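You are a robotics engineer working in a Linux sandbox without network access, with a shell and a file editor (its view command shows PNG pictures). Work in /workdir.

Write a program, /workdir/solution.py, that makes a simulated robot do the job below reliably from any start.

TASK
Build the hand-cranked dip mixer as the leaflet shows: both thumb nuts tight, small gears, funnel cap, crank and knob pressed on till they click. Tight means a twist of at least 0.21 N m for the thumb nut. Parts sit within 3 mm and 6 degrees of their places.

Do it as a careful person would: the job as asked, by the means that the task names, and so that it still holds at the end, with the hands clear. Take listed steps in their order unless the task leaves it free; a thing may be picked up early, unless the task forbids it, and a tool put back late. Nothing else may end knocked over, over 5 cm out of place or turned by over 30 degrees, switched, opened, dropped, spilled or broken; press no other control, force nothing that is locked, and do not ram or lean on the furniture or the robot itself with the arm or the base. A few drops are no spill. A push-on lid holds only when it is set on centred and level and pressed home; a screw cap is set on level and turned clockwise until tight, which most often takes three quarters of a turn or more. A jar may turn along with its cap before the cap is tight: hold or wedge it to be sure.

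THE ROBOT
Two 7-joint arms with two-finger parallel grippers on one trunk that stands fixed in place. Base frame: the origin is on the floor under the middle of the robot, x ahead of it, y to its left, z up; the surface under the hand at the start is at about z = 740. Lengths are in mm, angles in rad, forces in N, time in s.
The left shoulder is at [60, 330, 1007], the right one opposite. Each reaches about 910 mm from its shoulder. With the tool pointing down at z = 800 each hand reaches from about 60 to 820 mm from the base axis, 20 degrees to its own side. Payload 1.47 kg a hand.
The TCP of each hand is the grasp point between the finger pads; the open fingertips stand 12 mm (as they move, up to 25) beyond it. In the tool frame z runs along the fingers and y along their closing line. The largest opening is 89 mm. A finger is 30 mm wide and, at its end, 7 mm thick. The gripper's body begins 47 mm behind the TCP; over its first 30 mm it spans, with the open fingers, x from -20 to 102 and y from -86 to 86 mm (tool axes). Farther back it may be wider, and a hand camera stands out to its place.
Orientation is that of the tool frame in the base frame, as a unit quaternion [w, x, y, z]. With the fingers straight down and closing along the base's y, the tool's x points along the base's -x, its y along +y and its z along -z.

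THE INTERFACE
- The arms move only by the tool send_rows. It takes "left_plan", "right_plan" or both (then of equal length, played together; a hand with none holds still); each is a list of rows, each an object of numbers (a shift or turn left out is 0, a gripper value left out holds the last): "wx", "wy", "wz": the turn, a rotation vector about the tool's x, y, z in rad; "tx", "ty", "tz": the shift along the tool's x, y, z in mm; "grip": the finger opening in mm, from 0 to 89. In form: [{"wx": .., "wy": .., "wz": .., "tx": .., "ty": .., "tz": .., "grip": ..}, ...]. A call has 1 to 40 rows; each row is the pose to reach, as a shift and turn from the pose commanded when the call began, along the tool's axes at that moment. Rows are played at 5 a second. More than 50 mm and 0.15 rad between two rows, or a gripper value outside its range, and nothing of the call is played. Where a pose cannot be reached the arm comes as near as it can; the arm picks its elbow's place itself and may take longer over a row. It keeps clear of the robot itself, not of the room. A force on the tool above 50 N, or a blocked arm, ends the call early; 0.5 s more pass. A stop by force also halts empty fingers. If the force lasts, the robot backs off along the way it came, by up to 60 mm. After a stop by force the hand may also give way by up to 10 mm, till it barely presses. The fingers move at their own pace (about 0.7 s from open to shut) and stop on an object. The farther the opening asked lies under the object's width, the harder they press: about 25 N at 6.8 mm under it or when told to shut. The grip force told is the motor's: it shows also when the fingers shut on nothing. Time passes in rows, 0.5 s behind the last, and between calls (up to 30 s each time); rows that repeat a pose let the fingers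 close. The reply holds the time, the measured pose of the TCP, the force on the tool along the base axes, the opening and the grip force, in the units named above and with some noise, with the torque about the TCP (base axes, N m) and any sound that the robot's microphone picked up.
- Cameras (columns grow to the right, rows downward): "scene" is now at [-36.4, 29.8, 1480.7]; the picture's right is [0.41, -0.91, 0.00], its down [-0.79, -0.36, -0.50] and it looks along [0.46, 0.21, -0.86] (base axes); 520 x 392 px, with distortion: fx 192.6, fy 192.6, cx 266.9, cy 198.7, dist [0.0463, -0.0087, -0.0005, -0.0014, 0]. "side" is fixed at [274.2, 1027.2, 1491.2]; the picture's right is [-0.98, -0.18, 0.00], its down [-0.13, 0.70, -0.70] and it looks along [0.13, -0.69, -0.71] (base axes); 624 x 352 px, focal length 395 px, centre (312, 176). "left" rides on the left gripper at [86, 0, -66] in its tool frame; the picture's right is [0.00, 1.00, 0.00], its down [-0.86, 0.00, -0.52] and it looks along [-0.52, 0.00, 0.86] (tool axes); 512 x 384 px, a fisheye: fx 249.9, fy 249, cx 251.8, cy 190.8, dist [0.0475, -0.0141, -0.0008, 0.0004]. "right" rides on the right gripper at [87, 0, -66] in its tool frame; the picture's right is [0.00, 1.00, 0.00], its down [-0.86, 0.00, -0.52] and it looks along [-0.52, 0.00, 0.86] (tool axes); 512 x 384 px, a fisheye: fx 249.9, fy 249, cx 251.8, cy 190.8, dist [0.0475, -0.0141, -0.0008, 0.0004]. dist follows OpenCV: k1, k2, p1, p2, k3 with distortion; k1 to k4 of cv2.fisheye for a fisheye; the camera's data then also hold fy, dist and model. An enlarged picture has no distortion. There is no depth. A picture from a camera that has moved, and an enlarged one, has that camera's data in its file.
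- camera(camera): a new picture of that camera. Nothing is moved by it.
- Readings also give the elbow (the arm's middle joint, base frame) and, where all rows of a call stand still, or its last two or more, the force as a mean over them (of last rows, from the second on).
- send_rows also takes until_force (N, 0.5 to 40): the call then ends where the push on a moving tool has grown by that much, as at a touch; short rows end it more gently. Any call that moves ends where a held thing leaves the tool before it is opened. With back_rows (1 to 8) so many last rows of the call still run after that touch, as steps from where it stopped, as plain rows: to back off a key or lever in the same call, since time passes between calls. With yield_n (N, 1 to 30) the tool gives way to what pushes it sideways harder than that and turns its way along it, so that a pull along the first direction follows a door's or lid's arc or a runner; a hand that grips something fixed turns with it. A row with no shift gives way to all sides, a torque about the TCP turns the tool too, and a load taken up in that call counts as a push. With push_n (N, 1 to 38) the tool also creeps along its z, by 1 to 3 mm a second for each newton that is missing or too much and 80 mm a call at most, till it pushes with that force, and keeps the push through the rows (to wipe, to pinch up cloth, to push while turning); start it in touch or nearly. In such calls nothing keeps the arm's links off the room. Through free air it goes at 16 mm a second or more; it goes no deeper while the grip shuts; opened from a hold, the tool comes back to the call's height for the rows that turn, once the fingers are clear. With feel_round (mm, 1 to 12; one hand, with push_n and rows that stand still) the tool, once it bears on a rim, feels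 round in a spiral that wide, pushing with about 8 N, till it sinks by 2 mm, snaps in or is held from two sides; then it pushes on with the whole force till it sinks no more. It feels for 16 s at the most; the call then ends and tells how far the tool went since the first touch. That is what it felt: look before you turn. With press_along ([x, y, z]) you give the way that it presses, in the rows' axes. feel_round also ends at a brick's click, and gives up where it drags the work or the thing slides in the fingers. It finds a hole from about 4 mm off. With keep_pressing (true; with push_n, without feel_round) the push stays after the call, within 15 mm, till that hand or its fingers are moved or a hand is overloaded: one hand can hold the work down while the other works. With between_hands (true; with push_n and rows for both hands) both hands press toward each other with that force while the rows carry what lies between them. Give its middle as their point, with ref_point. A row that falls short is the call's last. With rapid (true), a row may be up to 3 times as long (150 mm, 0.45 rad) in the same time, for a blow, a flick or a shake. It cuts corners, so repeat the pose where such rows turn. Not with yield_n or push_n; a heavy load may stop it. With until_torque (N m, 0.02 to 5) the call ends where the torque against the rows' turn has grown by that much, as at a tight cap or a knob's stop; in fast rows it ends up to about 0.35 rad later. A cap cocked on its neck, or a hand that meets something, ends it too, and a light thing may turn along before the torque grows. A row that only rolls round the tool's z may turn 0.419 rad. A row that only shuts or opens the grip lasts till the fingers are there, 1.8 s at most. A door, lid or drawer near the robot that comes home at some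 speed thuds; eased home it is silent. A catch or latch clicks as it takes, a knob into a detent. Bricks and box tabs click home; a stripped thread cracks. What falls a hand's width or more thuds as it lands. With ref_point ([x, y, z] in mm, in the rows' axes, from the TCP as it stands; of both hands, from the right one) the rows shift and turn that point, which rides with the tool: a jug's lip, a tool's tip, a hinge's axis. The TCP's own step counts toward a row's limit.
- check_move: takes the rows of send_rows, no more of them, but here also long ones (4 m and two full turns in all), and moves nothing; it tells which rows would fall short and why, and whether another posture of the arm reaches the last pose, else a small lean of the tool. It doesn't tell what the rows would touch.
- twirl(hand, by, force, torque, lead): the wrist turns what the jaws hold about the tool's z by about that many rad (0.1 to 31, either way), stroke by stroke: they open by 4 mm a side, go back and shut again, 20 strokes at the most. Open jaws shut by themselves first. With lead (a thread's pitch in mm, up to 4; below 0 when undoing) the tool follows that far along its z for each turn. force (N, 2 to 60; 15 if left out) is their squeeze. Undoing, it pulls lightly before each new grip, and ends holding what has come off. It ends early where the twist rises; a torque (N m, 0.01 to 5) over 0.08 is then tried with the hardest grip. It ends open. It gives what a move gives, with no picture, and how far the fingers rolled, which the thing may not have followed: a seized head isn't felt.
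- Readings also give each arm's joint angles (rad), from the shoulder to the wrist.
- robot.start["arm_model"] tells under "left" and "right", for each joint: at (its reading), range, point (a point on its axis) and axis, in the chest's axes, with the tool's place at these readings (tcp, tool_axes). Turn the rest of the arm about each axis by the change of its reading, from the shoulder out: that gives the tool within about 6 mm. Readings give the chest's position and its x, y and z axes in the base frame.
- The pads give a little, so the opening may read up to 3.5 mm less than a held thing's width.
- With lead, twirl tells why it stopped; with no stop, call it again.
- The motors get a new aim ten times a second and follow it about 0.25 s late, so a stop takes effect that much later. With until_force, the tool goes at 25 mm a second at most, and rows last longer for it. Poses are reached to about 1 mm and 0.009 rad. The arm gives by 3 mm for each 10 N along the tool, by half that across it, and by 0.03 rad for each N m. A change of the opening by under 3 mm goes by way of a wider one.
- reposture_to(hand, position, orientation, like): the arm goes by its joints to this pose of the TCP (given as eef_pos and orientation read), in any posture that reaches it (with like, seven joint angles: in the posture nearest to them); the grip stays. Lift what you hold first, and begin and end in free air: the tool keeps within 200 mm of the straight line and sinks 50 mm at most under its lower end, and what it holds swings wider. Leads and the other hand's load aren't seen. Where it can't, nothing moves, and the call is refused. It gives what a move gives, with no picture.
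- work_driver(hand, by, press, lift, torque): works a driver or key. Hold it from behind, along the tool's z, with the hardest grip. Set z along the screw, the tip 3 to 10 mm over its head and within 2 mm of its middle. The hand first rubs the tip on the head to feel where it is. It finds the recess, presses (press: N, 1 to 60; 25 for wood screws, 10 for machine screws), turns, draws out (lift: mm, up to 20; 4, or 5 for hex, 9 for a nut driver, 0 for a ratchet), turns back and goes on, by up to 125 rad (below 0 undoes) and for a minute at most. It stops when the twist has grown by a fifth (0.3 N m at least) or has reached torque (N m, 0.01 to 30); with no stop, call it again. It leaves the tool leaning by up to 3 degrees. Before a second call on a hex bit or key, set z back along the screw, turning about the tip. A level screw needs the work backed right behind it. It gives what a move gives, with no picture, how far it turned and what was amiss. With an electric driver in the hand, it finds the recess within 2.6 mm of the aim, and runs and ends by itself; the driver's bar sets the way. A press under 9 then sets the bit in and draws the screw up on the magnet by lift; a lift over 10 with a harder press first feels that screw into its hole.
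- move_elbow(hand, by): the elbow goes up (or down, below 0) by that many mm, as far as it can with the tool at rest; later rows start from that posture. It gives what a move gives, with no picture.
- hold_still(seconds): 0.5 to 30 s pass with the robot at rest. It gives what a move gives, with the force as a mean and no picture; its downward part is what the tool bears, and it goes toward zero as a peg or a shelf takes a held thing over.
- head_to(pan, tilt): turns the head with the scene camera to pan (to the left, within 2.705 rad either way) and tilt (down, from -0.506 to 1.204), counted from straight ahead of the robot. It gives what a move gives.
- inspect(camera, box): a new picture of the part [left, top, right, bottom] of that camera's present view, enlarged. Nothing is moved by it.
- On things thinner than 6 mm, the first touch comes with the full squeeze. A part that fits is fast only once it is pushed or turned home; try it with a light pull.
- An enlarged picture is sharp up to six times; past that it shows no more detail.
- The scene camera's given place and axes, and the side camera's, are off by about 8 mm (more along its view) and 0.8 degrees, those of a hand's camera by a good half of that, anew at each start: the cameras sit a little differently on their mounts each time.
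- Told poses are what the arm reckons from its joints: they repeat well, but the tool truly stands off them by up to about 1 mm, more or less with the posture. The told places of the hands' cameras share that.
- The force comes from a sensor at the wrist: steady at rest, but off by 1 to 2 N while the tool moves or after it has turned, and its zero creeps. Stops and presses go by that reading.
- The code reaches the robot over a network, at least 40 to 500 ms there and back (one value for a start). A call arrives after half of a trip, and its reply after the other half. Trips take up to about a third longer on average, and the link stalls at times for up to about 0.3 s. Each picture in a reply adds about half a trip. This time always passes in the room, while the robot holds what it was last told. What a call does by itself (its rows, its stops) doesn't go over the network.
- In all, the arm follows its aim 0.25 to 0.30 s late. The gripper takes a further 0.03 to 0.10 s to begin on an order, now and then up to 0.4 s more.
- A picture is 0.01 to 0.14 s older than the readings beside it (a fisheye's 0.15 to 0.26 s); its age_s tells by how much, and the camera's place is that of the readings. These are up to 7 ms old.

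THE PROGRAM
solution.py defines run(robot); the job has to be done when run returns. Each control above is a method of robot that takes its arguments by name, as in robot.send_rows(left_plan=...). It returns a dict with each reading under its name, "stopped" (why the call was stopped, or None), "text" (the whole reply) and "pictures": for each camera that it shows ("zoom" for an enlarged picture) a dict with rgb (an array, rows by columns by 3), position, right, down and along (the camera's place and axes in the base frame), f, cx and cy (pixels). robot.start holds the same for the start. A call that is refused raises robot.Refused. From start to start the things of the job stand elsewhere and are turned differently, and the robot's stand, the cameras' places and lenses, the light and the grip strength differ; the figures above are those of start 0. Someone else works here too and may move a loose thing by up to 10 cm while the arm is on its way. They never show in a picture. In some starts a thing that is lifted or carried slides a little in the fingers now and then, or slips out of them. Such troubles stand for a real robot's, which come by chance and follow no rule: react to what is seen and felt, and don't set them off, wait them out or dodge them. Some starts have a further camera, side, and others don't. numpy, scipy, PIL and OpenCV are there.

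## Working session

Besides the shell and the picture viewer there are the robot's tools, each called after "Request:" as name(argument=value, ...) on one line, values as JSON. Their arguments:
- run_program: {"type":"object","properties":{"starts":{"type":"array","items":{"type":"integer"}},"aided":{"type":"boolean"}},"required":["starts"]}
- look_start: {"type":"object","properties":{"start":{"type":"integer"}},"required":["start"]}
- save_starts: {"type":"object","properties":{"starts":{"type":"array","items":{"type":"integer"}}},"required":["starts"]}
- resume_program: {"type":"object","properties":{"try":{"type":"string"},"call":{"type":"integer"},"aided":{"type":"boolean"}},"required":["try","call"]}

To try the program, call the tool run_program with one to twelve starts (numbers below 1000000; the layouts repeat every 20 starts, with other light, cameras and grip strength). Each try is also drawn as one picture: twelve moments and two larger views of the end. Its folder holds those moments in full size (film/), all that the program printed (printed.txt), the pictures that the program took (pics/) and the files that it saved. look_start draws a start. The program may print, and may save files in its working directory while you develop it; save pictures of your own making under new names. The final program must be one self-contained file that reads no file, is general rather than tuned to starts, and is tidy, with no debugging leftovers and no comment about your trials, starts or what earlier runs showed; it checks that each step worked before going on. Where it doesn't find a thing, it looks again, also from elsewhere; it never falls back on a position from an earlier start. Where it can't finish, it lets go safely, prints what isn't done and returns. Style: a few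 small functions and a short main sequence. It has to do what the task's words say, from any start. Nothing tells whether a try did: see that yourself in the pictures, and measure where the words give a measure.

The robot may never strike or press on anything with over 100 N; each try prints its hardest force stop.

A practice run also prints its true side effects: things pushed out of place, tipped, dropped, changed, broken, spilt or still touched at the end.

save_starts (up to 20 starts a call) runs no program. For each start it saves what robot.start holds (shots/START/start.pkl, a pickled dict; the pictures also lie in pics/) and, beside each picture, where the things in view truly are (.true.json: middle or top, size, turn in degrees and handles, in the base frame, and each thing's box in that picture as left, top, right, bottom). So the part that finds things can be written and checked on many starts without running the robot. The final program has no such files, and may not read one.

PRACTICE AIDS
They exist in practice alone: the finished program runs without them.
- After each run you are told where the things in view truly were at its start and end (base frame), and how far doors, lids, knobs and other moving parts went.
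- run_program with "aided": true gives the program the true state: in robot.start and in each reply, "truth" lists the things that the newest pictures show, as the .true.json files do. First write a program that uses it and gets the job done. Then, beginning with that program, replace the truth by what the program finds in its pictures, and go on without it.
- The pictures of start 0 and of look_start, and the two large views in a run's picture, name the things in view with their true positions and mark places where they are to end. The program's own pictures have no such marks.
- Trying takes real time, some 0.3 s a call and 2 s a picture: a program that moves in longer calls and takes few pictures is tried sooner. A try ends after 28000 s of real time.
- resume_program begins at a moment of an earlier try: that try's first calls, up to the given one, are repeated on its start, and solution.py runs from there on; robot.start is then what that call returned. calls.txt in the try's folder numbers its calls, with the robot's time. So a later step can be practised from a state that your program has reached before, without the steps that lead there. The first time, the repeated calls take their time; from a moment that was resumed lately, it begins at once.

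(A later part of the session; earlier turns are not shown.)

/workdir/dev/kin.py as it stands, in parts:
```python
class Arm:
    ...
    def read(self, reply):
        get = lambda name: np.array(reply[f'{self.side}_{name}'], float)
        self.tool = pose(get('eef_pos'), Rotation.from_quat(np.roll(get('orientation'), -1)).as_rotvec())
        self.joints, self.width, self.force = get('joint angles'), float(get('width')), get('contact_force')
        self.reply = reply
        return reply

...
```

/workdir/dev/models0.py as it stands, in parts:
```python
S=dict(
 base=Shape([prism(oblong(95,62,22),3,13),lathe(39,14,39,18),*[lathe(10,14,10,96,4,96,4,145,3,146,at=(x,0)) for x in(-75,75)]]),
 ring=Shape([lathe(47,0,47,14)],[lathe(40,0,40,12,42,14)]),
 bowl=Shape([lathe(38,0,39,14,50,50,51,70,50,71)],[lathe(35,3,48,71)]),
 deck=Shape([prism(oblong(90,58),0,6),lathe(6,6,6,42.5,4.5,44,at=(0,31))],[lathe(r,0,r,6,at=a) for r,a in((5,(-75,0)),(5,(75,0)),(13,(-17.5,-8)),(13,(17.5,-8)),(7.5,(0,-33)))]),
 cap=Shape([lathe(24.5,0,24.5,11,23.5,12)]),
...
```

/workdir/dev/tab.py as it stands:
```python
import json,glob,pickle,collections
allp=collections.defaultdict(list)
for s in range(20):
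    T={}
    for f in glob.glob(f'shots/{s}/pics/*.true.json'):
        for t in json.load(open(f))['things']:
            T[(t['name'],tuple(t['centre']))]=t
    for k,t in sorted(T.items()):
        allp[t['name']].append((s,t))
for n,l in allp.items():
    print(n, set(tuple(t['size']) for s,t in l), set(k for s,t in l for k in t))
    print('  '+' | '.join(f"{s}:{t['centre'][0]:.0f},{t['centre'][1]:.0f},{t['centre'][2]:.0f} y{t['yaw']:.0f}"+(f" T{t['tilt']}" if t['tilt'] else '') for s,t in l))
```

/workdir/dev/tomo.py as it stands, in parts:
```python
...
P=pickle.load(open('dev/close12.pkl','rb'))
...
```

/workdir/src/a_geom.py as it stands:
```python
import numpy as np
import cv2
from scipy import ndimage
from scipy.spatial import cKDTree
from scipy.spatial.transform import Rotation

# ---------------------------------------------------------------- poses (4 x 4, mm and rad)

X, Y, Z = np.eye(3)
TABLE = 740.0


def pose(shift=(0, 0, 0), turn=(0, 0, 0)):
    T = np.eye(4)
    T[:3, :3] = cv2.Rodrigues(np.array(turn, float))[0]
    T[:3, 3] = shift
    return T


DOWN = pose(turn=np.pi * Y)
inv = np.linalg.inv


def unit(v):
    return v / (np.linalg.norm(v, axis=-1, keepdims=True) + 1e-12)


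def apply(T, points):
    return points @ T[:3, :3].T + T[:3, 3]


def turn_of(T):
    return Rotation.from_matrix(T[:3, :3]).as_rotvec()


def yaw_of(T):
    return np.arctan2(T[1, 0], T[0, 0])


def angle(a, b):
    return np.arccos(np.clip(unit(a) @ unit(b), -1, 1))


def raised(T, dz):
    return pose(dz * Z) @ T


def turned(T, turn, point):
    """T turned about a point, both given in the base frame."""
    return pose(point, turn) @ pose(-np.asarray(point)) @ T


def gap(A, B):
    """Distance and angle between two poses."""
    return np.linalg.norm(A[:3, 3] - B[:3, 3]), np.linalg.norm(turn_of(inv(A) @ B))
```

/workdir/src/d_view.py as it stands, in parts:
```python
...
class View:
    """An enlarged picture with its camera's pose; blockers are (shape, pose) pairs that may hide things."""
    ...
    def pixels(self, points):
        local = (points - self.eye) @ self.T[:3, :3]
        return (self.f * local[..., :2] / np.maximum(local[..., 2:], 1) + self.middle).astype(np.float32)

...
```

```bash
cd /workdir && cat dev/models0.py dev/tomo.py dev/sheet.py dev/ortho.py dev/mosaic.py; sed -n '/^def run/,$p' solution.py; python3 dev/tab.py | head -60
```

```text
S=dict(
 base=Shape([prism(oblong(95,62,22),3,13),lathe(39,14,39,18),*[lathe(10,14,10,96,4,96,4,145,3,146,at=(x,0)) for x in(-75,75)]]),
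 ring=Shape([lathe(47,0,47,14)],[lathe(40,0,40,12,42,14)]),
 bowl=Shape([lathe(38,0,39,14,50,50,51,70,50,71)],[lathe(35,3,48,71)]),
 deck=Shape([prism(oblong(90,58),0,6),lathe(6,6,6,42.5,4.5,44,at=(0,31))],[lathe(r,0,r,6,at=a) for r,a in((5,(-75,0)),(5,(75,0)),(13,(-17.5,-8)),(13,(17.5,-8)),(7.5,(0,-33)))]),
 cap=Shape([lathe(24.5,0,24.5,11,23.5,12)]),
 small=Shape([lathe(9.5,0,9.5,18,9,19)]),
 drive=Shape([lathe(27,0,27,8,10,8,10,40,9,41,6.5,41,6.5,55,5,56)]),
 washer=Shape([lathe(14.5,0,14.5,5)],[lathe(6,0,6,4,7,5)]),
 whisk=Shape([lathe(2.5,35,2.5,60,11,60,11,72,16,72,16,75,6,75,6,89.5,4.5,91)]),
 funnel=Shape([lathe(6,0,6,35,10,38,20.5,52,20.5,61,19.5,62)],[lathe(4,40,17,53,17,62)]),
 nut=Shape([lathe(13.8,5,13.8,17)],[lathe(4,0,4,17)]),
 sleeve=Shape([lathe(9.5,0,9.5,24)],[lathe(4.3,0,4.3,23,5.3,24)]),
 knob=Shape([lathe(10.5,0,10.5,19,12,25,11.5,29,8,32)]),
)
for f in('src/a_geom.py','src/b_shape.py','src/d_view.py','dev/models0.py'): exec(open(f).read())
import pickle,sys
np.set_printoptions(precision=2,suppress=True,linewidth=200)
from scipy.optimize import minimize
P=pickle.load(open('dev/close12.pkl','rb'))
cal=pickle.load(open('dev/cal_ba.pkl','rb'))
M={h:pose(cal[12,h][:3],cal[12,h][3:]) for h in('left','right')}
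objs=[('base',445,220,740,-90,range(8,14)),('ring',348,389,740,0,range(14,17)),('bowl',502,391,740,0,range(17,20)),('deck',404,548,754,-164,range(20,23)),('small',338,255,740,0,range(26,29)),('cap',266,272,740,0,range(29,32)),('drive',319,139,740,0,range(32,35)),
('washer',435,53,759,0,range(38,41)),('whisk',536,-218,740,0,range(41,44)),('funnel',535,-130,780,0,range(44,47)),('nut',455,-243,740,0,range(47,50)),('sleeve',310,-246,740,0,range(50,53)),('knob',249,-191,740,0,range(53,56)),('small',256,-97,740,0,range(56,59))]
def draw(v,shape,T,im=None,s=1):
    im=cv2.resize(v.rgb,None,fx=s,fy=s,interpolation=cv2.INTER_CUBIC) if im is None else im
    L=shape.outline(apply(inv(T),v.eye));p=apply(T,L[:,:3]);p=p[v.shows(p)]
    for u in (v.pixels(p)+.5)*s-.5: cv2.circle(im,(u*16).astype(int).tolist(),12,(0,255,255),-1,cv2.LINE_AA,4)
    return im
def joint(objs,M,T,reaches):
  for reach in reaches:
    for h in M:
        ids=[k for k,o in enumerate(objs) if P[o[5][0]]['hand']==h];n=6+6*len(ids)
        A=np.diag(np.r_[[.01]*3,[1e4]*3,np.tile([1e-3,1e-3,1e-3,1e7,1e7,1],len(ids))]);b=np.zeros(n)
        for a,k in enumerate(ids):
            name,x,y,z,yaw,idx=objs[k];c=T[k][:3,3];s=slice(6+6*a,12+6*a)
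            wz=3;A[8+6*a,8+6*a]+=wz;b[8+6*a]+=wz*(z-c[2]);A[9+6*a,9+6*a]+=0;b[9+6*a:11+6*a]+=1e7*np.cross(T[k][:3,2],Z)[:2]
            for i in idx:
                v=View(P[i],M[h]);r=edge_profiles(v,S[name],T[k],reach)
                if r is None: continue
                p,m,off,sl,px=r;d,w=nearest_edges(off,sl,np.zeros(len(p)),reach/2);w=w/(1+(d/(reach/4))**2)*30/len(p)
                J=np.zeros((len(p),n));J[:,s]=np.c_[m,np.cross(p-c,m)];R=v.T[:3,:3];J[:,:6]=-np.c_[m@R,np.cross(p-v.eye,m)@R]
                A+=J.T@(J*w[:,None]);b+=J.T@(w*d)
        x=np.linalg.solve(A,b);M[h]=M[h]@pose(x[:3],x[3:6])
        for a,k in enumerate(ids):
            e=x[6+6*a:12+6*a];T[k]=pose(e[:3])@turned(T[k],e[3:],T[k][:3,3])
  for h in M: print(h,M[h][:3,3],np.degrees(turn_of(M[h])))
if __name__=='__main__':
    T=[pose(o[1:4],np.radians(o[4])*Z) for o in objs]
    joint(objs,M,T,[8]*4+[5]*4+[3]*5+[2]*5+[1.2]*5)
    for o,t in zip(objs,T): print(o[0],t[:3,3]-o[1:4])
    pickle.dump((M,T),open('dev/j12.pkl','wb'))
    ims=[cv2.resize(draw(View(P[o[5][2]],M[P[o[5][2]]['hand']]),S[o[0]],t)[::-1,::-1],(380,380),interpolation=cv2.INTER_AREA) for o,t in zip(objs,T)];ims.append(ims[0]*0)
    cv2.imwrite('dev/o.png',np.vstack([np.hstack(ims[i:i+5]) for i in(0,5,10)])[...,::-1])
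import sys,pickle,numpy as np,cv2
P=pickle.load(open(sys.argv[1],'rb'));n=int(sys.argv[2]);sz=int(sys.argv[3]);sel=eval(sys.argv[4]) if len(sys.argv)>4 else range(len(P))
ims=[]
for i in sel:
    im=cv2.resize(P[i]['rgb'][::-1,::-1],(sz,sz),interpolation=cv2.INTER_AREA).copy();cv2.putText(im,str(i),(5,20),0,.6,(255,255,0),2);ims.append(im)
while len(ims)%n: ims.append(ims[0]*0)
cv2.imwrite('dev/o.png',np.vstack([np.hstack(ims[i:i+n]) for i in range(0,len(ims),n)])[...,::-1])
import numpy as np,cv2,pickle
def project(c,P):
    d=np.asarray(P,float)-c['position']
    x,y,z=d@c['right'],d@c['down'],d@c['along']
    m=c.get('model')
    if m=='fisheye':
        r=np.hypot(x,y)+1e-9;th=np.arctan2(r,z);k=c['dist'];t2=th*th
        td=th*(1+t2*(k[0]+t2*(k[1]+t2*(k[2]+t2*k[3]))));a,b=x/r*td,y/r*td
    else:
        a,b=x/z,y/z
        if m=='radial':
            k=c['dist'];r2=a*a+b*b;g=1+r2*(k[0]+r2*(k[1]+r2*k[4]))
            a,b=a*g+2*k[2]*a*b+k[3]*(r2+2*a*a),b*g+k[2]*(r2+2*b*b)+2*k[3]*a*b
    return np.stack([c['f']*a+c['cx'],c.get('fy',c['f'])*b+c['cy']],-1)
def ortho(c,x0,x1,y0,y1,z,s):
    X,Y=np.meshgrid(np.arange(x1,x0,-s),np.arange(y1,y0,-s),indexing='ij')
    uv=project(c,np.stack([X,Y,np.full_like(X,z,dtype=float)],-1)).astype(np.float32)
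    return cv2.remap(c['rgb'],uv[...,0],uv[...,1],cv2.INTER_CUBIC)
if __name__=='__main__':
  for g in range(2):
    ims=[]
    for s in range(g*10,g*10+10):
        d=pickle.load(open(f'shots/{s}/start.pkl','rb'))
        P=d['pictures']
        L=ortho(P['left'],130,780,-30,720,745,1.6);R=ortho(P['right'],130,780,-500,-30,745,1.6)
        im=np.hstack([L,R]);cv2.putText(im,str(s),(5,25),0,1,(255,255,0),2);ims.append(im)
    cv2.imwrite(f'dev/all{g}.png',np.vstack([np.hstack(ims[i:i+2]) for i in range(0,10,2)])[...,::-1])
import pickle,numpy as np,cv2,sys
sys.path.insert(0,'dev')
from ba import corrected
from ortho import project
cal=pickle.load(open('dev/cal_ba.pkl','rb'))
def mosaic(s,step=1.0):
    P=[corrected(p,cal[s,p['hand']]) for p in pickle.load(open(f'dev/S/{s}.pkl','rb')) if p['tag']=='survey']
    X,Y=np.meshgrid(np.arange(830,140,-step),np.arange(730,-480,-step),indexing='ij');G=np.stack([X,Y,X*0+752],-1)
    out=np.zeros(X.shape+(3,),np.uint8);best=np.full(X.shape,1e9)
    for p in P:
        uv=project(p,G).astype(np.float32);ok=(uv>1).all(-1)&(uv[...,0]<510)&(uv[...,1]<478)
        d=np.hypot(X-p['position'][0],Y-p['position'][1]);m=ok&(d<best)
        im=cv2.remap(p['rgb'],uv[...,0],uv[...,1],cv2.INTER_CUBIC);out[m]=im[m];best[m]=d[m]
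    cv2.putText(out,str(s),(5,30),0,1,(255,255,0),2)
    return out
if __name__=='__main__':
    for g in range(5):
        m=[mosaic(s,1.25) for s in range(4*g,4*g+4)]
        cv2.imwrite(f'dev/m{g}.png',np.vstack([np.hstack(m[:2]),np.hstack(m[2:])])[...,::-1])
def run(robot):
    np.set_printoptions(precision=2,suppress=True,linewidth=200)
    L,R=Arm(robot,'left'),Arm(robot,'right');P=[]
    def go(a,T):
        q=a.solve(T);t=a.reply['time_s'];q0=a.joints
        if q is None or (q<a.limits[:,0]).any() or (q>a.limits[:,1]).any(): print('no ik',T[:3,3],q);return False
        try: a.jump(T,q)
        except robot.Refused as e: print('refused',T[:3,3],e);return False
        print('%.1f s'%(a.reply['time_s']-t),'dq %.2f'%abs(q-q0).max(),'off',np.array(gap(T,a.tool)),'q err %.3f'%abs(q-a.joints).max(),a.reply['stopped'])
        return True
    go(L,pose([400,150,1000],0*Z)@DOWN);print(L.reply['text'])
    go(R,pose([400,-150,1050],np.pi/2*Z)@pose(turn=-1.03*Y)@DOWN)
    for yaw in(0,np.pi/2):
        go(L,pose([400,120,1000],yaw*Z)@DOWN)
        for g in(89,60,30,0):
            L.move(L.aim,grip=g,rest=5);R.read(L.reply)
            P.append(shoot(R,np.array([400,120,1050]),125,'grip'));P[-1].update(other=L.tool,ow=L.width)
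    L.move(L.aim,grip=89,rest=4)
    for a in(L,R):
        go(a,pose([400,330 if a is L else -200,1000],1.2*Z)@DOWN)
    things=[(L,'base',445,220,770,110,930),(L,'post',445,295,850,45,930),(L,'ring',348,389,747,52,915),(L,'bowl',502,391,775,62,915),(L,'deck',404,548,765,110,870),(L,'cover',627,564,760,110,870),
      (L,'small',338,255,749,20,915),(L,'cap',266,272,746,28,860),(L,'drive',319,139,765,40,915),(L,'crank',570,115,750,45,920),
      (R,'washer',435,53,760,22,915),(R,'whisk',536,-218,785,50,870),(R,'funnel',535,-130,815,40,880),(R,'nut',455,-243,748,20,860),(R,'sleeve',310,-246,752,20,830),(R,'knob',249,-191,755,22,830),(R,'small',256,-97,749,20,830),(R,'rack',535,-55,790,125,915)]
    for a,n,x,y,z,r,h in things:
        if n=='washer': go(L,pose([400,450,1000],1.2*Z)@DOWN)
        az=np.arctan2(y-a.points[0][1],x-60)
        for yaw,back in((1.2,0),(3.1,0),(5.1,50)):
            if x>500 and yaw==3.1: yaw=.4
            T=pose([x,y,h],(az+yaw)*Z)@pose([-back,0,0])@DOWN
            if abs(a.tool[:2,3]-T[:2,3]).max()>80: a.move(raised(a.aim,max(0,960-a.aim[2,3])));go(a,raised(T,max(0,960-h)))
            if go(a,T): P.append(shoot(a,np.array([x,y,z]),r,n))
    pickle.dump(P,open('P.pkl','wb'))
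bowl ring {(94.0, 94.0, 14.0)} {'tilt', 'size', 'box', 'name', 'foot_top_z', 'centre', 'yaw'}
  0:334,417,747 y-93 | 1:360,240,747 y-90 | 2:437,425,747 y-87 | 3:441,343,747 y-93 | 4:304,436,747 y-1 | 5:294,112,747 y-21 | 6:415,230,747 y-89 | 7:291,300,747 y-84 | 8:362,385,747 y-74 | 9:259,286,747 y-2 | 10:294,191,747 y-110 | 11:394,368,747 y-96 | 12:348,389,747 y-75 | 13:311,303,747 y77 | 14:374,398,747 y-8 | 15:264,364,747 y110 | 16:257,61,747 y-73 | 17:420,337,747 y15 | 18:497,439,747 y-91 | 19:298,350,747 y72
dip bowl {(102.0, 102.0, 71.0)} {'tilt', 'size', 'box', 'name', 'foot_top_z', 'centre', 'yaw'}
  0:453,409,775 y-91 | 1:520,242,775 y-90 | 2:638,421,775 y-85 | 3:559,308,775 y-91 | 4:438,412,775 y-81 | 5:527,345,775 y-92 | 6:532,242,775 y-92 | 7:502,298,775 y-94 | 8:507,388,775 y-96 | 9:470,342,775 y-90 | 10:470,192,775 y-90 | 11:551,351,775 y-86 | 12:502,391,775 y-99 | 13:506,308,775 y-91 | 14:596,391,775 y-91 | 15:500,356,775 y-96 | 16:484,288,775 y-93 | 17:594,375,775 y-10 | 18:647,390,775 y-80 | 19:534,335,775 y-86
drive gear {(65.0, 65.0, 56.0)} {'tilt', 'size', 'box', 'name', 'foot_top_z', 'centre', 'yaw'}
  0:255,-8,778 y0 | 1:418,-297,778 y-90 | 2:534,-29,778 y-59 | 3:351,-365,768 y-170 | 4:247,-255,768 y-161 | 5:426,-237,778 y11 | 6:624,-368,768 y-115 | 7:346,-131,778 y-53 | 8:317,-220,773 y-67 T11 | 9:333,-255,776 y-90 T17 | 10:391,-327,778 y-177 | 11:305,1,768 y-44 | 12:319,139,768 y156 | 13:349,-314,774 y-78 T13 | 14:360,-110,778 y-31 | 15:418,-197,778 y-90 | 16:223,-162,774 y50 T12 | 17:577,-276,768 y175 | 18:470,-123,778 y161 | 19:420,-285,768 y84
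feed funnel {(41.0, 41.0, 62.0)} {'tilt', 'size', 'box', 'name', 'foot_top_z', 'centre', 'yaw'}
  0:472,-90,811 y-98 | 1:535,-280,811 y-90 | 2:635,-130,811 y-90 | 3:574,-196,811 y-92 | 4:485,-130,811 y-90 | 5:532,-183,811 y-89 | 6:581,-268,811 y-91 | 7:485,-230,811 y-90 | 8:523,-117,811 y-92 | 9:488,-196,811 y-92 | 10:485,-330,811 y-90 | 11:622,-156,811 y-112 | 12:535,-130,811 y-90 | 13:558,-251,811 y-88 | 14:585,-130,811 y-90 | 15:540,-174,811 y-88 | 16:471,-250,811 y-94 | 17:580,-186,811 y-91 | 18:626,-155,811 y-95 | 19:508,-181,811 y-86
gear cover {(180.0, 112.0, 22.0)} {'tilt', 'size', 'box', 'name', 'foot_top_z', 'centre', 'yaw'}
  0:576,550,765 y0 | 1:509,429,765 y-77 | 2:691,597,765 y-93 | 3:609,490,765 y-93 | 4:530,605,762 y37 T6 | 5:588,525,765 y49 T8 | 6:725,434,765 y-5 T8 | 7:459,464,762 y-7 T5 | 8:593,558,765 y27 | 9:518,522,765 y155 | 10:515,353,765 y-85 | 11:553,518,765 y-84 | 12:627,564,765 y-12 | 13:463,474,765 y-90 | 14:576,554,765 y-92 | 15:596,529,765 y-88 | 16:474,473,765 y-129 | 17:599,562,765 y98 | 18:709,567,763 y-5 T6 | 19:479,473,763 y4 T6
gear deck {(180.0, 116.0, 44.0)} {'tilt', 'size', 'box', 'name', 'foot_top_z', 'centre', 'yaw'}
  0:362,595,776 y40 | 1:322,394,776 y116 | 2:520,604,776 y93 | 3:415,457,775 y-9 T7 | 4:227,544,776 y-112 | 5:340,404,774 y-171 T11 | 6:483,409,775 y-167 T6 | 7:236,258,774 y-93 T9 | 8:363,490,776 y99 | 9:261,558,776 y89 | 10:330,269,776 y100 | 11:390,449,776 y99 | 12:404,548,776 y-164 | 13:313,473,776 y-90 | 14:392,454,776 y12 | 15:419,535,776 y-28 | 16:236,419,776 y67 | 17:416,492,776 y77 | 18:435,447,775 y88 T2 | 19:257,556,776 y-3 T13
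mixer base {(190.0, 124.0, 146.0)} {'tilt', 'size', 'box', 'name', 'foot_top_z', 'centre', 'yaw'}
  0:395,220,813 y-90 | 1:445,70,813 y-90 | 2:493,225,813 y86 | 3:507,111,813 y-85 | 4:404,203,813 y-84 | 5:445,170,813 y-90 | 6:532,65,813 y-91 | 7:447,111,813 y78 | 8:524,215,813 y-92 | 9:400,173,813 y-95 | 10:395,20,813 y-90 | 11:494,152,813 y-85 | 12:445,220,813 y-90 | 13:431,126,813 y-94 | 14:524,207,813 y-95 | 15:445,170,813 y-90 | 16:398,98,813 y-90 | 17:495,170,813 y-90 | 18:578,204,813 y13 | 19:419,157,813 y-95
mixer whisk {(32.0, 32.0, 91.0)} {'tilt', 'size', 'box', 'name', 'foot_top_z', 'centre', 'yaw'}
  0:405,99,754 y-100 T85 | 0:619,-146,785 y128 | 1:477,-392,785 y-165 | 1:580,1,785 y112 | 2:602,66,792 y-92 T3 | 2:689,45,785 y-171 | 3:308,-197,785 y-81 | 3:614,116,785 y156 | 4:472,-210,785 y98 | 4:617,-75,785 y-176 | 5:517,40,785 y-85 | 5:632,-112,785 y121 | 6:403,5,785 y-63 | 6:632,-177,785 y37 | 7:204,69,785 y-128 | 7:644,-160,785 y84 | 8:339,267,785 y81 | 8:597,63,785 y125 | 9:188,-134,785 y144 | 9:235,180,785 y-163 | 10:485,-255,792 y-90 | 10:497,38,785 y-179 | 11:362,-319,785 y-103 | 11:563,-272,785 y86 | 12:536,-218,785 y-9 | 12:581,-46,785 y18 | 13:596,162,785 y44 | 13:597,-24,785 y19 | 14:671,116,785 y-120 | 14:698,-162,785 y127 | 15:555,239,785 y-81 | 15:645,-100,785 y-138 | 16:542,-244,785 y113 | 16:573,-304,785 y-173 | 17:646,103,785 y-114 | 17:744,-193,785 y-71 | 18:558,11,760 y-111 T77 | 18:629,74,785 y-8 | 19:303,101,785 y-140 | 19:682,-133,785 y-44
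small gear {(31.0, 32.0, 19.0)} {'tilt', 'size', 'box', 'name', 'foot_top_z', 'centre', 'yaw'}
  0:264,253,749 y-44 | 0:527,274,749 y-87 | 1:331,83,749 y-53 | 1:536,-355,749 y-54 | 2:371,-39,749 y140 | 2:613,153,749 y-81 | 3:327,178,757 y56 T43 | 3:472,-240,759 y-151 | 4:240,233,761 y-51 | 4:294,-170,759 y50 | 5:260,-22,749 y-39 | 5:609,9,749 y-149 | 6:339,-24,749 y152 | 6:350,143,749 y130 | 7:324,-342,749 y-178 | 7:618,-104,749 y-177 | 8:309,115,749 y177 | 8:398,-156,759 y-100 | 9:630,-94,749 y179 | 9:695,-128,749 y131 | 10:234,-54,749 y-147 | 10:313,-204,759 y-18 | 11:370,113,749 y-111 | 11:380,257,749 y-33 | 12:256,-97,749 y-119 | 12:338,255,749 y-164 | 13:376,-45,759 y68 | 13:558,98,749 y153 | 14:407,277,749 y118 | 14:497,-241,749 y43 | 15:339,128,749 y-36 | 15:380,-29,759 y77 | 16:198,-47,749 y-173 | 16:283,242,761 y77 | 17:303,-28,749 y-147 | 17:312,-159,749 y47 | 18:343,-192,749 y86 | 18:372,46,749 y-41 | 19:222,151,749 y76 | 19:280,171,749 y104
spacer sleeve {(19.0, 19.0, 24.0)} {'tilt', 'size', 'box', 'name', 'foot_top_z', 'centre', 'yaw'}
  0:199,80,752 y155 | 0:308,-176,762 y-56 | 1:600,-340,752 y39 | 1:608,-239,752 y105 | 2:369,153,752 y137 | 2:696,197,752 y-160 | 3:315,-115,750 y2 T90 | 3:390,138,752 y-50 | 4:228,54,752 y-104 | 4:505,99,752 y114 | 5:353,275,752 y171 | 5:603,165,752 y-59 | 6:319,74,752 y12 | 6:418,-313,762 y-54 | 7:230,-353,752 y162 | 7:410,-271,762 y-103 | 8:378,176,752 y-39 | 8:713,-158,752 y108 | 9:294,126,752 y117 | 9:400,-172,762 y147 | 10:267,46,752 y5 | 10:290,-11,752 y-166 | 11:307,235,752 y-57 | 11:313,-209,752 y99 | 12:310,-246,752 y50 | 12:351,-247,752 y-174 | 13:320,10,752 y176 | 13:363,-176,762 y77 | 14:302,186,763 y142 | 14:428,-233,752 y-22 | 15:259,-185,752 y-94 | 15:447,50,752 y69 | 16:309,-55,762 y-109 | 16:523,80,752 y-165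 | 17:387,225,752 y-62 | 17:392,162,752 y-142 | 18:366,225,752 y66 | 18:372,-35,752 y121 | 19:236,101,752 y101 | 19:627,-108,752 y-83
thrust washer {(29.0, 29.0, 5.0)} {'tilt', 'size', 'box', 'name', 'foot_top_z', 'centre', 'yaw'}
  0:385,53,761 y-90 | 1:435,-97,761 y-90 | 2:535,53,761 y-90 | 3:485,-47,761 y-90 | 4:385,53,761 y-90 | 5:435,3,761 y-90 | 6:486,-119,761 y-99 | 7:385,-47,761 y-90 | 8:435,53,761 y-90 | 9:385,3,761 y-90 | 10:384,-144,761 y-89 | 11:485,3,761 y-90 | 12:435,53,761 y-90 | 13:435,-47,761 y-90 | 14:485,53,761 y-90 | 15:435,3,761 y-90 | 16:385,-47,761 y-90 | 17:485,3,761 y-90 | 18:535,53,761 y-90 | 19:385,3,761 y-90
thumb nut {(29.0, 29.0, 17.0)} {'tilt', 'size', 'box', 'name', 'foot_top_z', 'centre', 'yaw'}
  0:225,167,748 y-16 | 0:456,-196,748 y-62 | 1:271,-144,748 y-153 | 1:304,-240,758 y-176 | 2:382,307,748 y26 | 2:415,47,758 y125 | 3:392,67,748 y118 | 3:680,-145,748 y-147 | 4:223,147,748 y159 | 4:384,-169,758 y-47 | 5:425,-105,758 y-99 | 5:434,-54,758 y178 | 6:396,-169,758 y98 | 6:399,-99,758 y108 | 7:200,-219,748 y-34 | 7:312,52,748 y-112 | 8:403,268,748 y155 | 8:550,-196,748 y85 | 9:197,-216,748 y-99 | 9:403,-244,758 y-120 | 10:204,-385,748 y96 | 10:577,-342,748 y-7 | 11:426,-18,758 y-169 | 11:513,-55,758 y139 | 12:325,-79,758 y-93 | 12:455,-243,748 y-142 | 13:266,-197,748 y103 | 13:478,-348,748 y158 | 14:324,103,748 y-28 | 14:701,-77,748 y-62 | 15:245,-244,748 y-46 | 15:324,194,748 y-131 | 16:217,-329,748 y22 | 16:447,-344,748 y121 | 17:308,-216,748 y-143 | 17:502,-64,758 y146 | 18:407,-261,748 y38 | 18:539,-32,758 y94 | 19:219,-112,748 y-25 | 19:401,-169,758 y179
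```

View /workdir/dev/o.png

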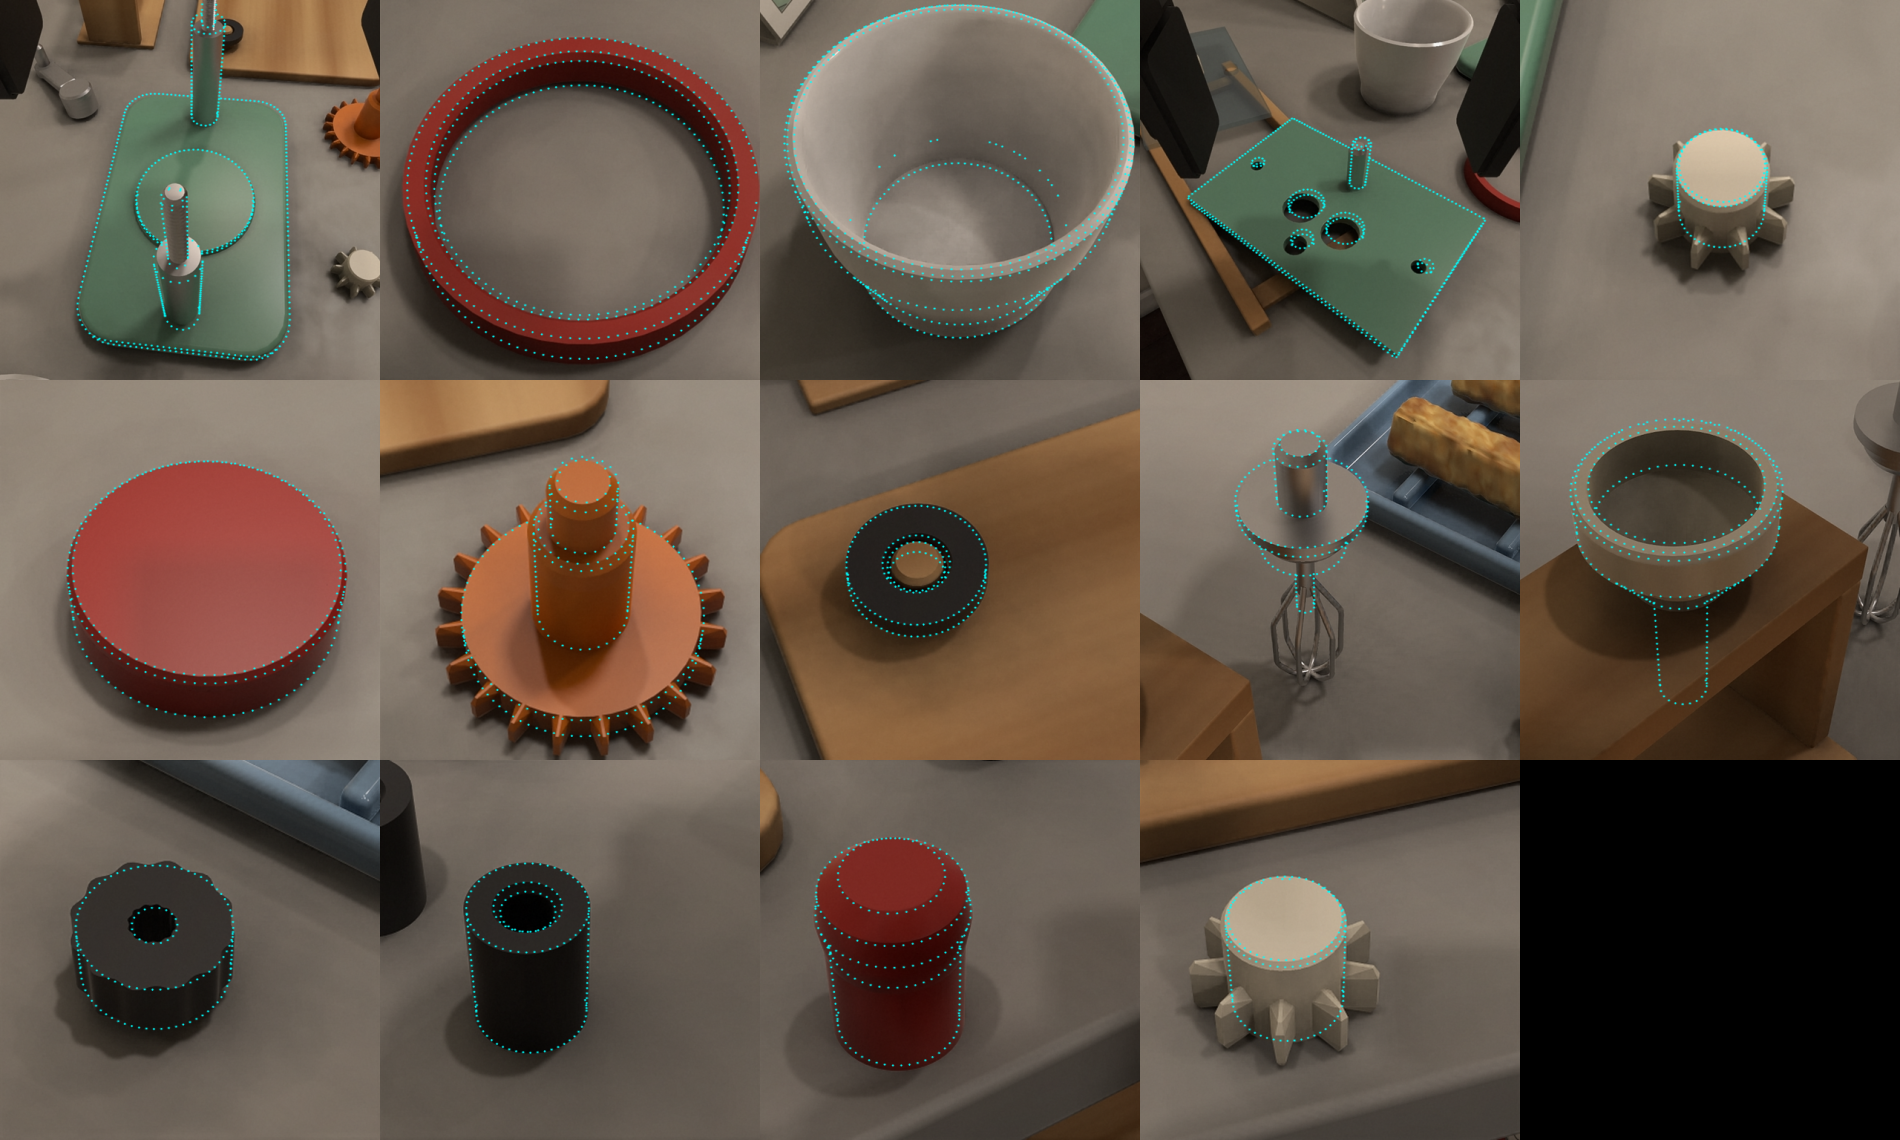

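View /workdir/dev/leafAs.png

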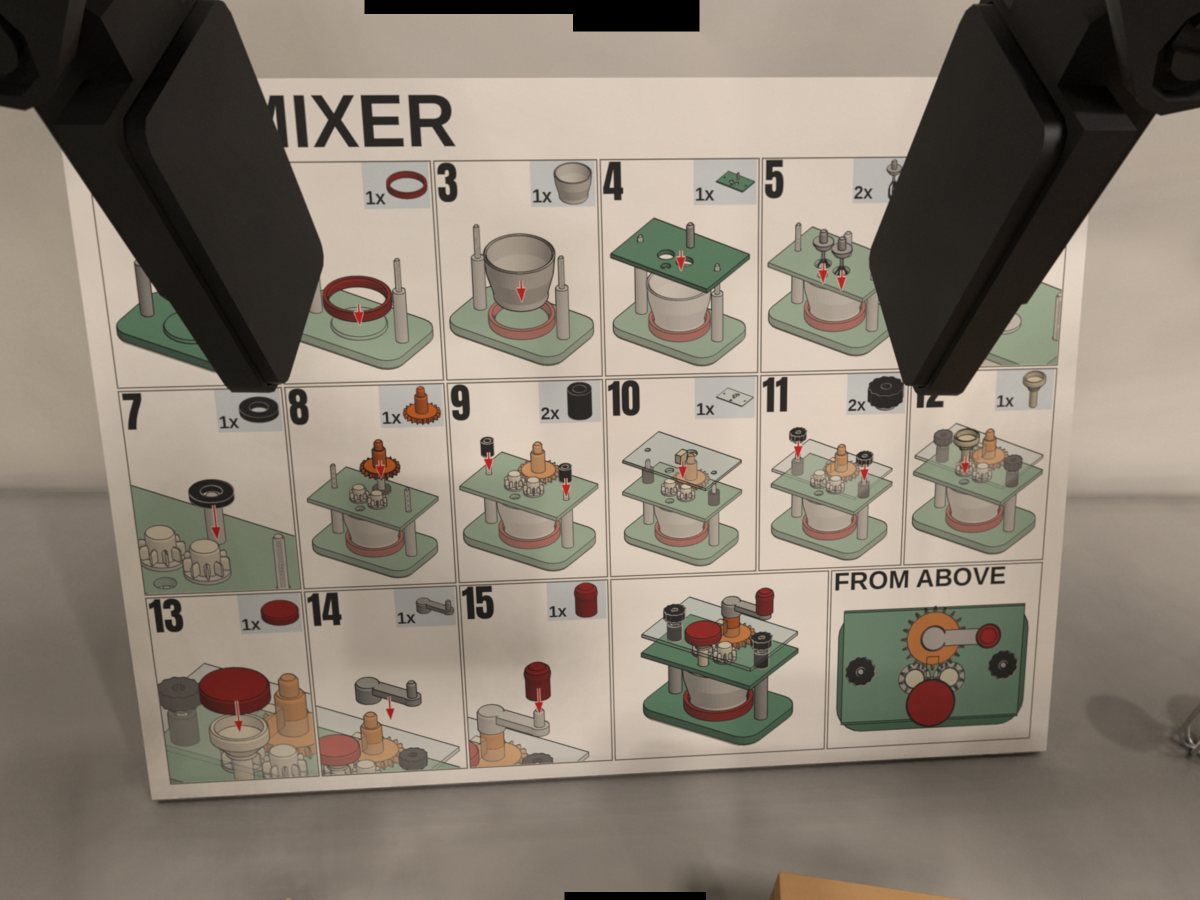

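View /workdir/dev/m1.png

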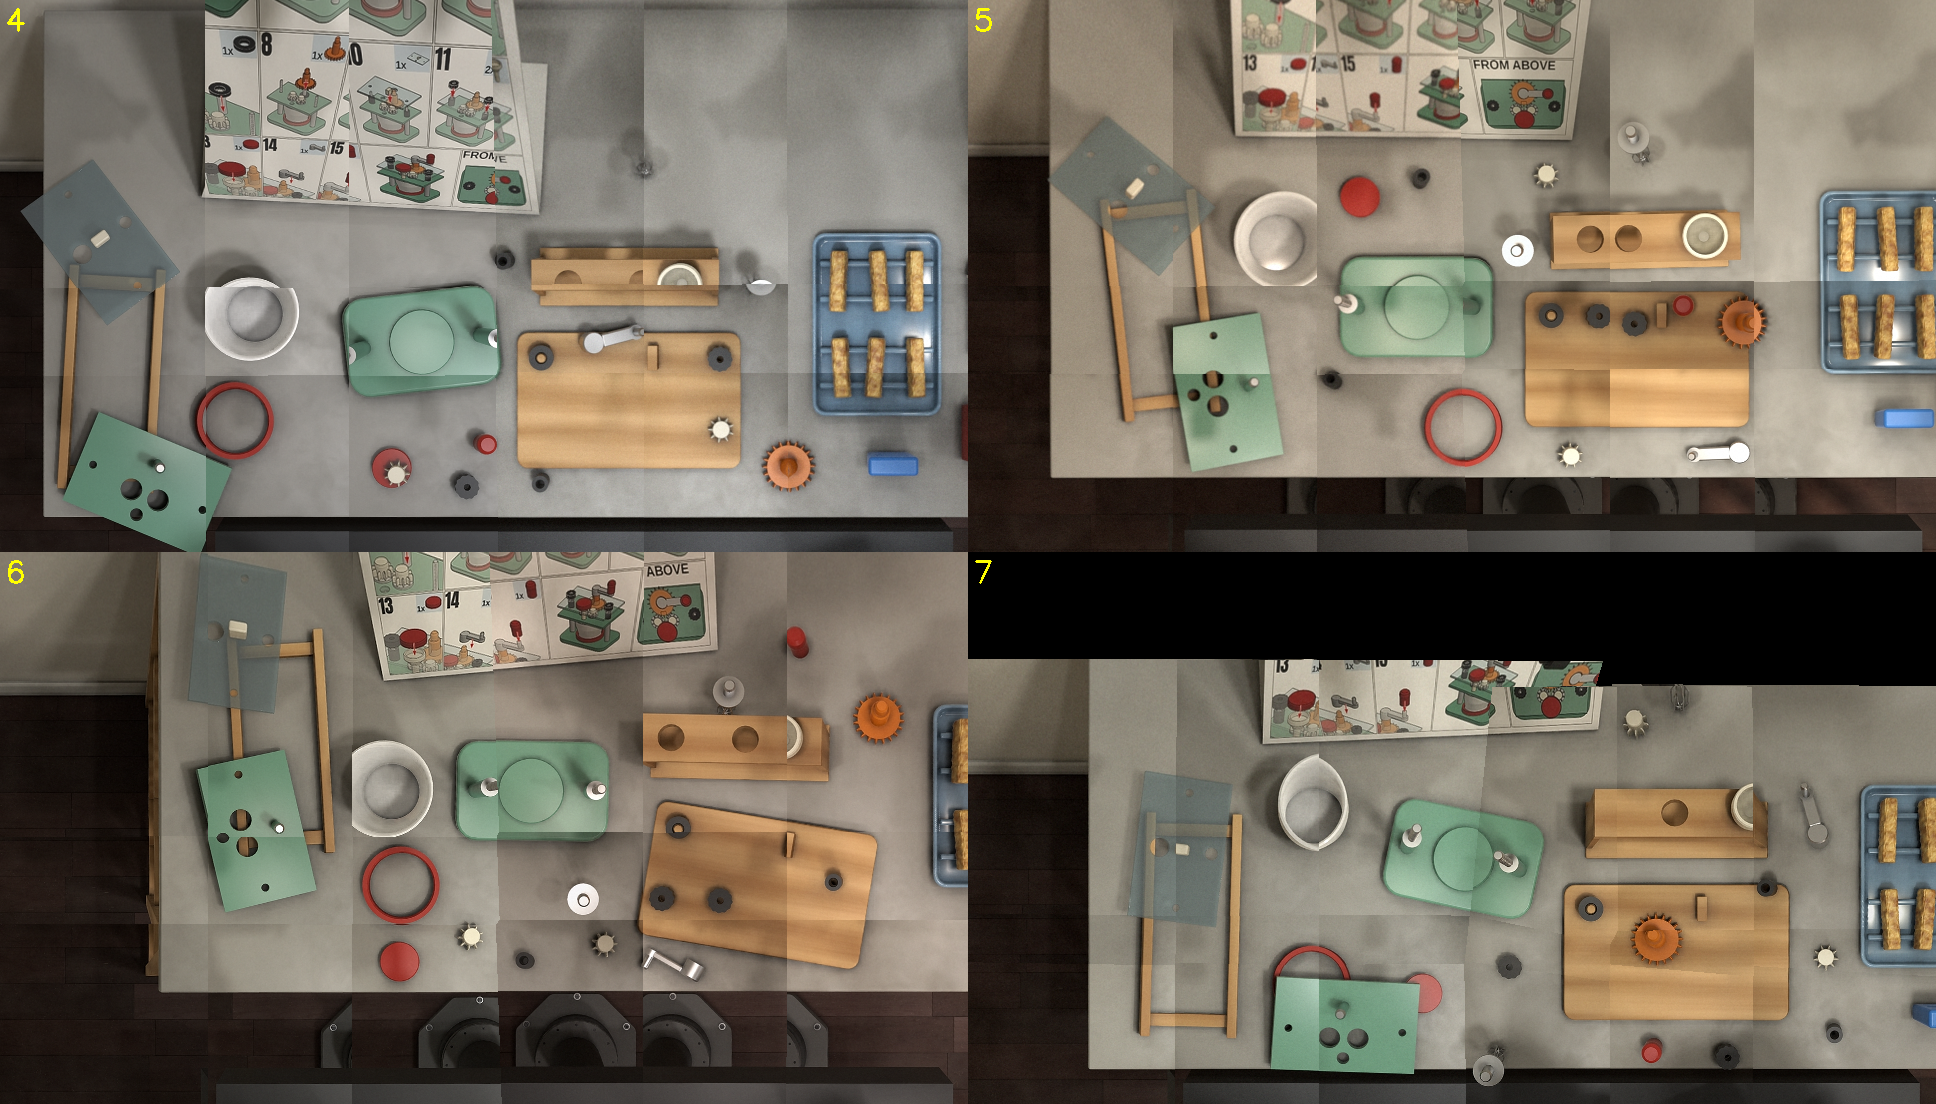

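```bash
cd /workdir && cat > dev/rz.py <<'EOF'
exec(open('dev/tomo.py').read().split("if __name__")[0])
M,T=pickle.load(open('dev/j12.pkl','rb'))
def rz(idx,Tk,rmax,z0,z1,at=(0,0),st=.1):
    rs=np.arange(1.5,rmax,st);zs=np.arange(z0,z1,st);a=np.linspace(0,2*np.pi,60,endpoint=False)
    acc=[]
    for i in idx:
        v=View(P[i],M[P[i]['hand']]);g=cv2.GaussianBlur(v.rgb.astype(np.float32),None,1.0)
        gx,gy=cv2.Sobel(g,-1,1,0)/8,cv2.Sobel(g,-1,0,1)/8
        for t in a:
            R,Zz=np.meshgrid(rs,zs);p=apply(Tk,np.stack([at[0]+R*np.cos(t),at[1]+R*np.sin(t),Zz],-1))
            u=v.pixels(p);u2=v.pixels(p+.3*Tk[:3,:3]@[-np.sin(t),np.cos(t),0]);d=unit(u2-u)
            X_,Y_=cv2.remap(gx,u,None,1),cv2.remap(gy,u,None,1)
            s=np.linalg.norm(X_*d[...,1:]-Y_*d[...,:1],axis=-1)-np.linalg.norm(X_*d[...,:1]+Y_*d[...,1:],axis=-1)
            acc.append((np.maximum(s,0)/(np.maximum(s,0)+3)).astype(np.float16))
    return rs,zs,np.mean(np.array(acc,np.float32),0)
def peaks(name,rs,zs,A,n=9):
    m=(A==ndimage.maximum_filter(A,9));i,j=np.nonzero(m);o=np.argsort(-A[i,j])[:n]
    print(name,' '.join('(%.1f,%.1f|%.2f)'%(rs[j[k]],zs[i[k]],A[i[k],j[k]]) for k in o))
if __name__=='__main__':
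  for k,o in enumerate(objs):
    n=o[0]
    if n=='deck':continue
    if n=='base':
        peaks('boss',*rz(range(8,11),T[k],44,8,24,st=.15),4);continue
    s=S[n];peaks(n,*rz(o[5],T[k],s.high[0]+3,max(-1,s.high[2]-75),s.high[2]+3,st=.1 if s.radius<45 else .2))
EOF
time python3 dev/rz.py; python3 dev/sheet.py dev/close12.pkl 4 470 "[11,12,13,20,23,24,25,21,35,36,37,43]"
```

```text
boss (39.0,18.7|0.53) (39.3,20.6|0.52) (41.4,14.8|0.51) (40.6,16.1|0.50)
ring (47.9,13.2|0.78) (40.7,11.0|0.74) (42.1,13.6|0.70) (40.3,2.4|0.59) (47.9,-1.0|0.42) (48.3,1.6|0.41) (37.3,7.8|0.38) (46.1,1.0|0.32) (36.7,-0.8|0.31)
bowl (51.1,68.4|0.67) (47.9,73.0|0.61) (48.7,71.8|0.60) (35.1,5.2|0.48) (48.1,64.8|0.37) (48.5,42.6|0.33) (37.1,-1.0|0.33) (48.7,44.4|0.33) (37.7,0.6|0.32)
small (9.8,17.9|0.69) (10.0,17.2|0.66) (10.4,10.6|0.27) (9.9,8.3|0.24) (7.6,9.9|0.24) (5.6,7.9|0.19) (12.1,20.4|0.19) (6.0,8.9|0.19) (5.9,4.8|0.18)
cap (24.6,10.5|0.75) (23.6,12.1|0.69) (26.5,7.0|0.37) (24.5,0.1|0.36) (27.3,5.7|0.30) (25.4,3.5|0.28) (25.8,14.9|0.24) (26.5,4.0|0.24) (25.0,14.0|0.24)
drive (26.5,8.8|0.74) (6.9,53.0|0.56) (5.3,56.0|0.56) (11.1,39.6|0.38) (9.3,41.8|0.37) (11.1,9.8|0.35) (9.3,46.4|0.33) (8.7,48.2|0.33) (10.9,8.2|0.33)
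washer (5.4,4.8|0.81) (4.6,6.8|0.76) (14.8,5.4|0.69) (6.0,3.1|0.68) (7.1,5.7|0.67) (6.4,7.2|0.58) (15.6,3.4|0.48) (2.0,-0.9|0.27) (2.4,0.1|0.27)
whisk (4.4,91.3|0.62) (15.6,74.6|0.55) (5.9,88.9|0.50) (11.0,23.6|0.37) (9.9,25.9|0.37) (9.9,27.1|0.37) (9.9,23.3|0.35) (5.9,74.2|0.35) (10.7,21.2|0.34)
funnel (16.9,61.7|0.69) (20.5,60.6|0.51) (19.7,59.0|0.44) (18.4,60.2|0.44) (19.7,61.5|0.38) (19.4,62.1|0.38) (20.4,52.3|0.38) (20.7,53.4|0.37) (19.1,49.9|0.37)
nut (4.0,17.7|0.49) (14.3,17.5|0.35) (1.5,11.1|0.26) (14.2,4.9|0.24) (13.9,3.3|0.23) (13.2,-0.0|0.22) (13.5,-0.8|0.21) (13.9,2.1|0.21) (2.2,9.7|0.21)
sleeve (9.8,24.2|0.65) (4.4,22.8|0.55) (9.6,-0.1|0.44) (5.4,24.1|0.42) (8.1,26.9|0.24) (9.9,14.4|0.21) (9.9,19.5|0.20) (9.9,16.9|0.19) (9.9,8.8|0.18)
knob (11.3,29.6|0.50) (7.9,32.6|0.36) (11.1,-0.5|0.35) (12.3,24.4|0.29) (12.1,23.1|0.27) (11.4,19.3|0.22) (10.8,18.0|0.19) (8.8,33.4|0.18) (11.4,14.3|0.17)
small (9.9,18.0|0.50) (9.5,19.0|0.48) (11.7,15.4|0.21) (12.0,14.9|0.21) (11.2,20.3|0.19) (9.7,10.2|0.19) (10.5,11.1|0.19) (1.6,5.2|0.19) (12.0,21.9|0.19)
real	0m29.561s
user	0m29.802s
sys	0m0.880s
```

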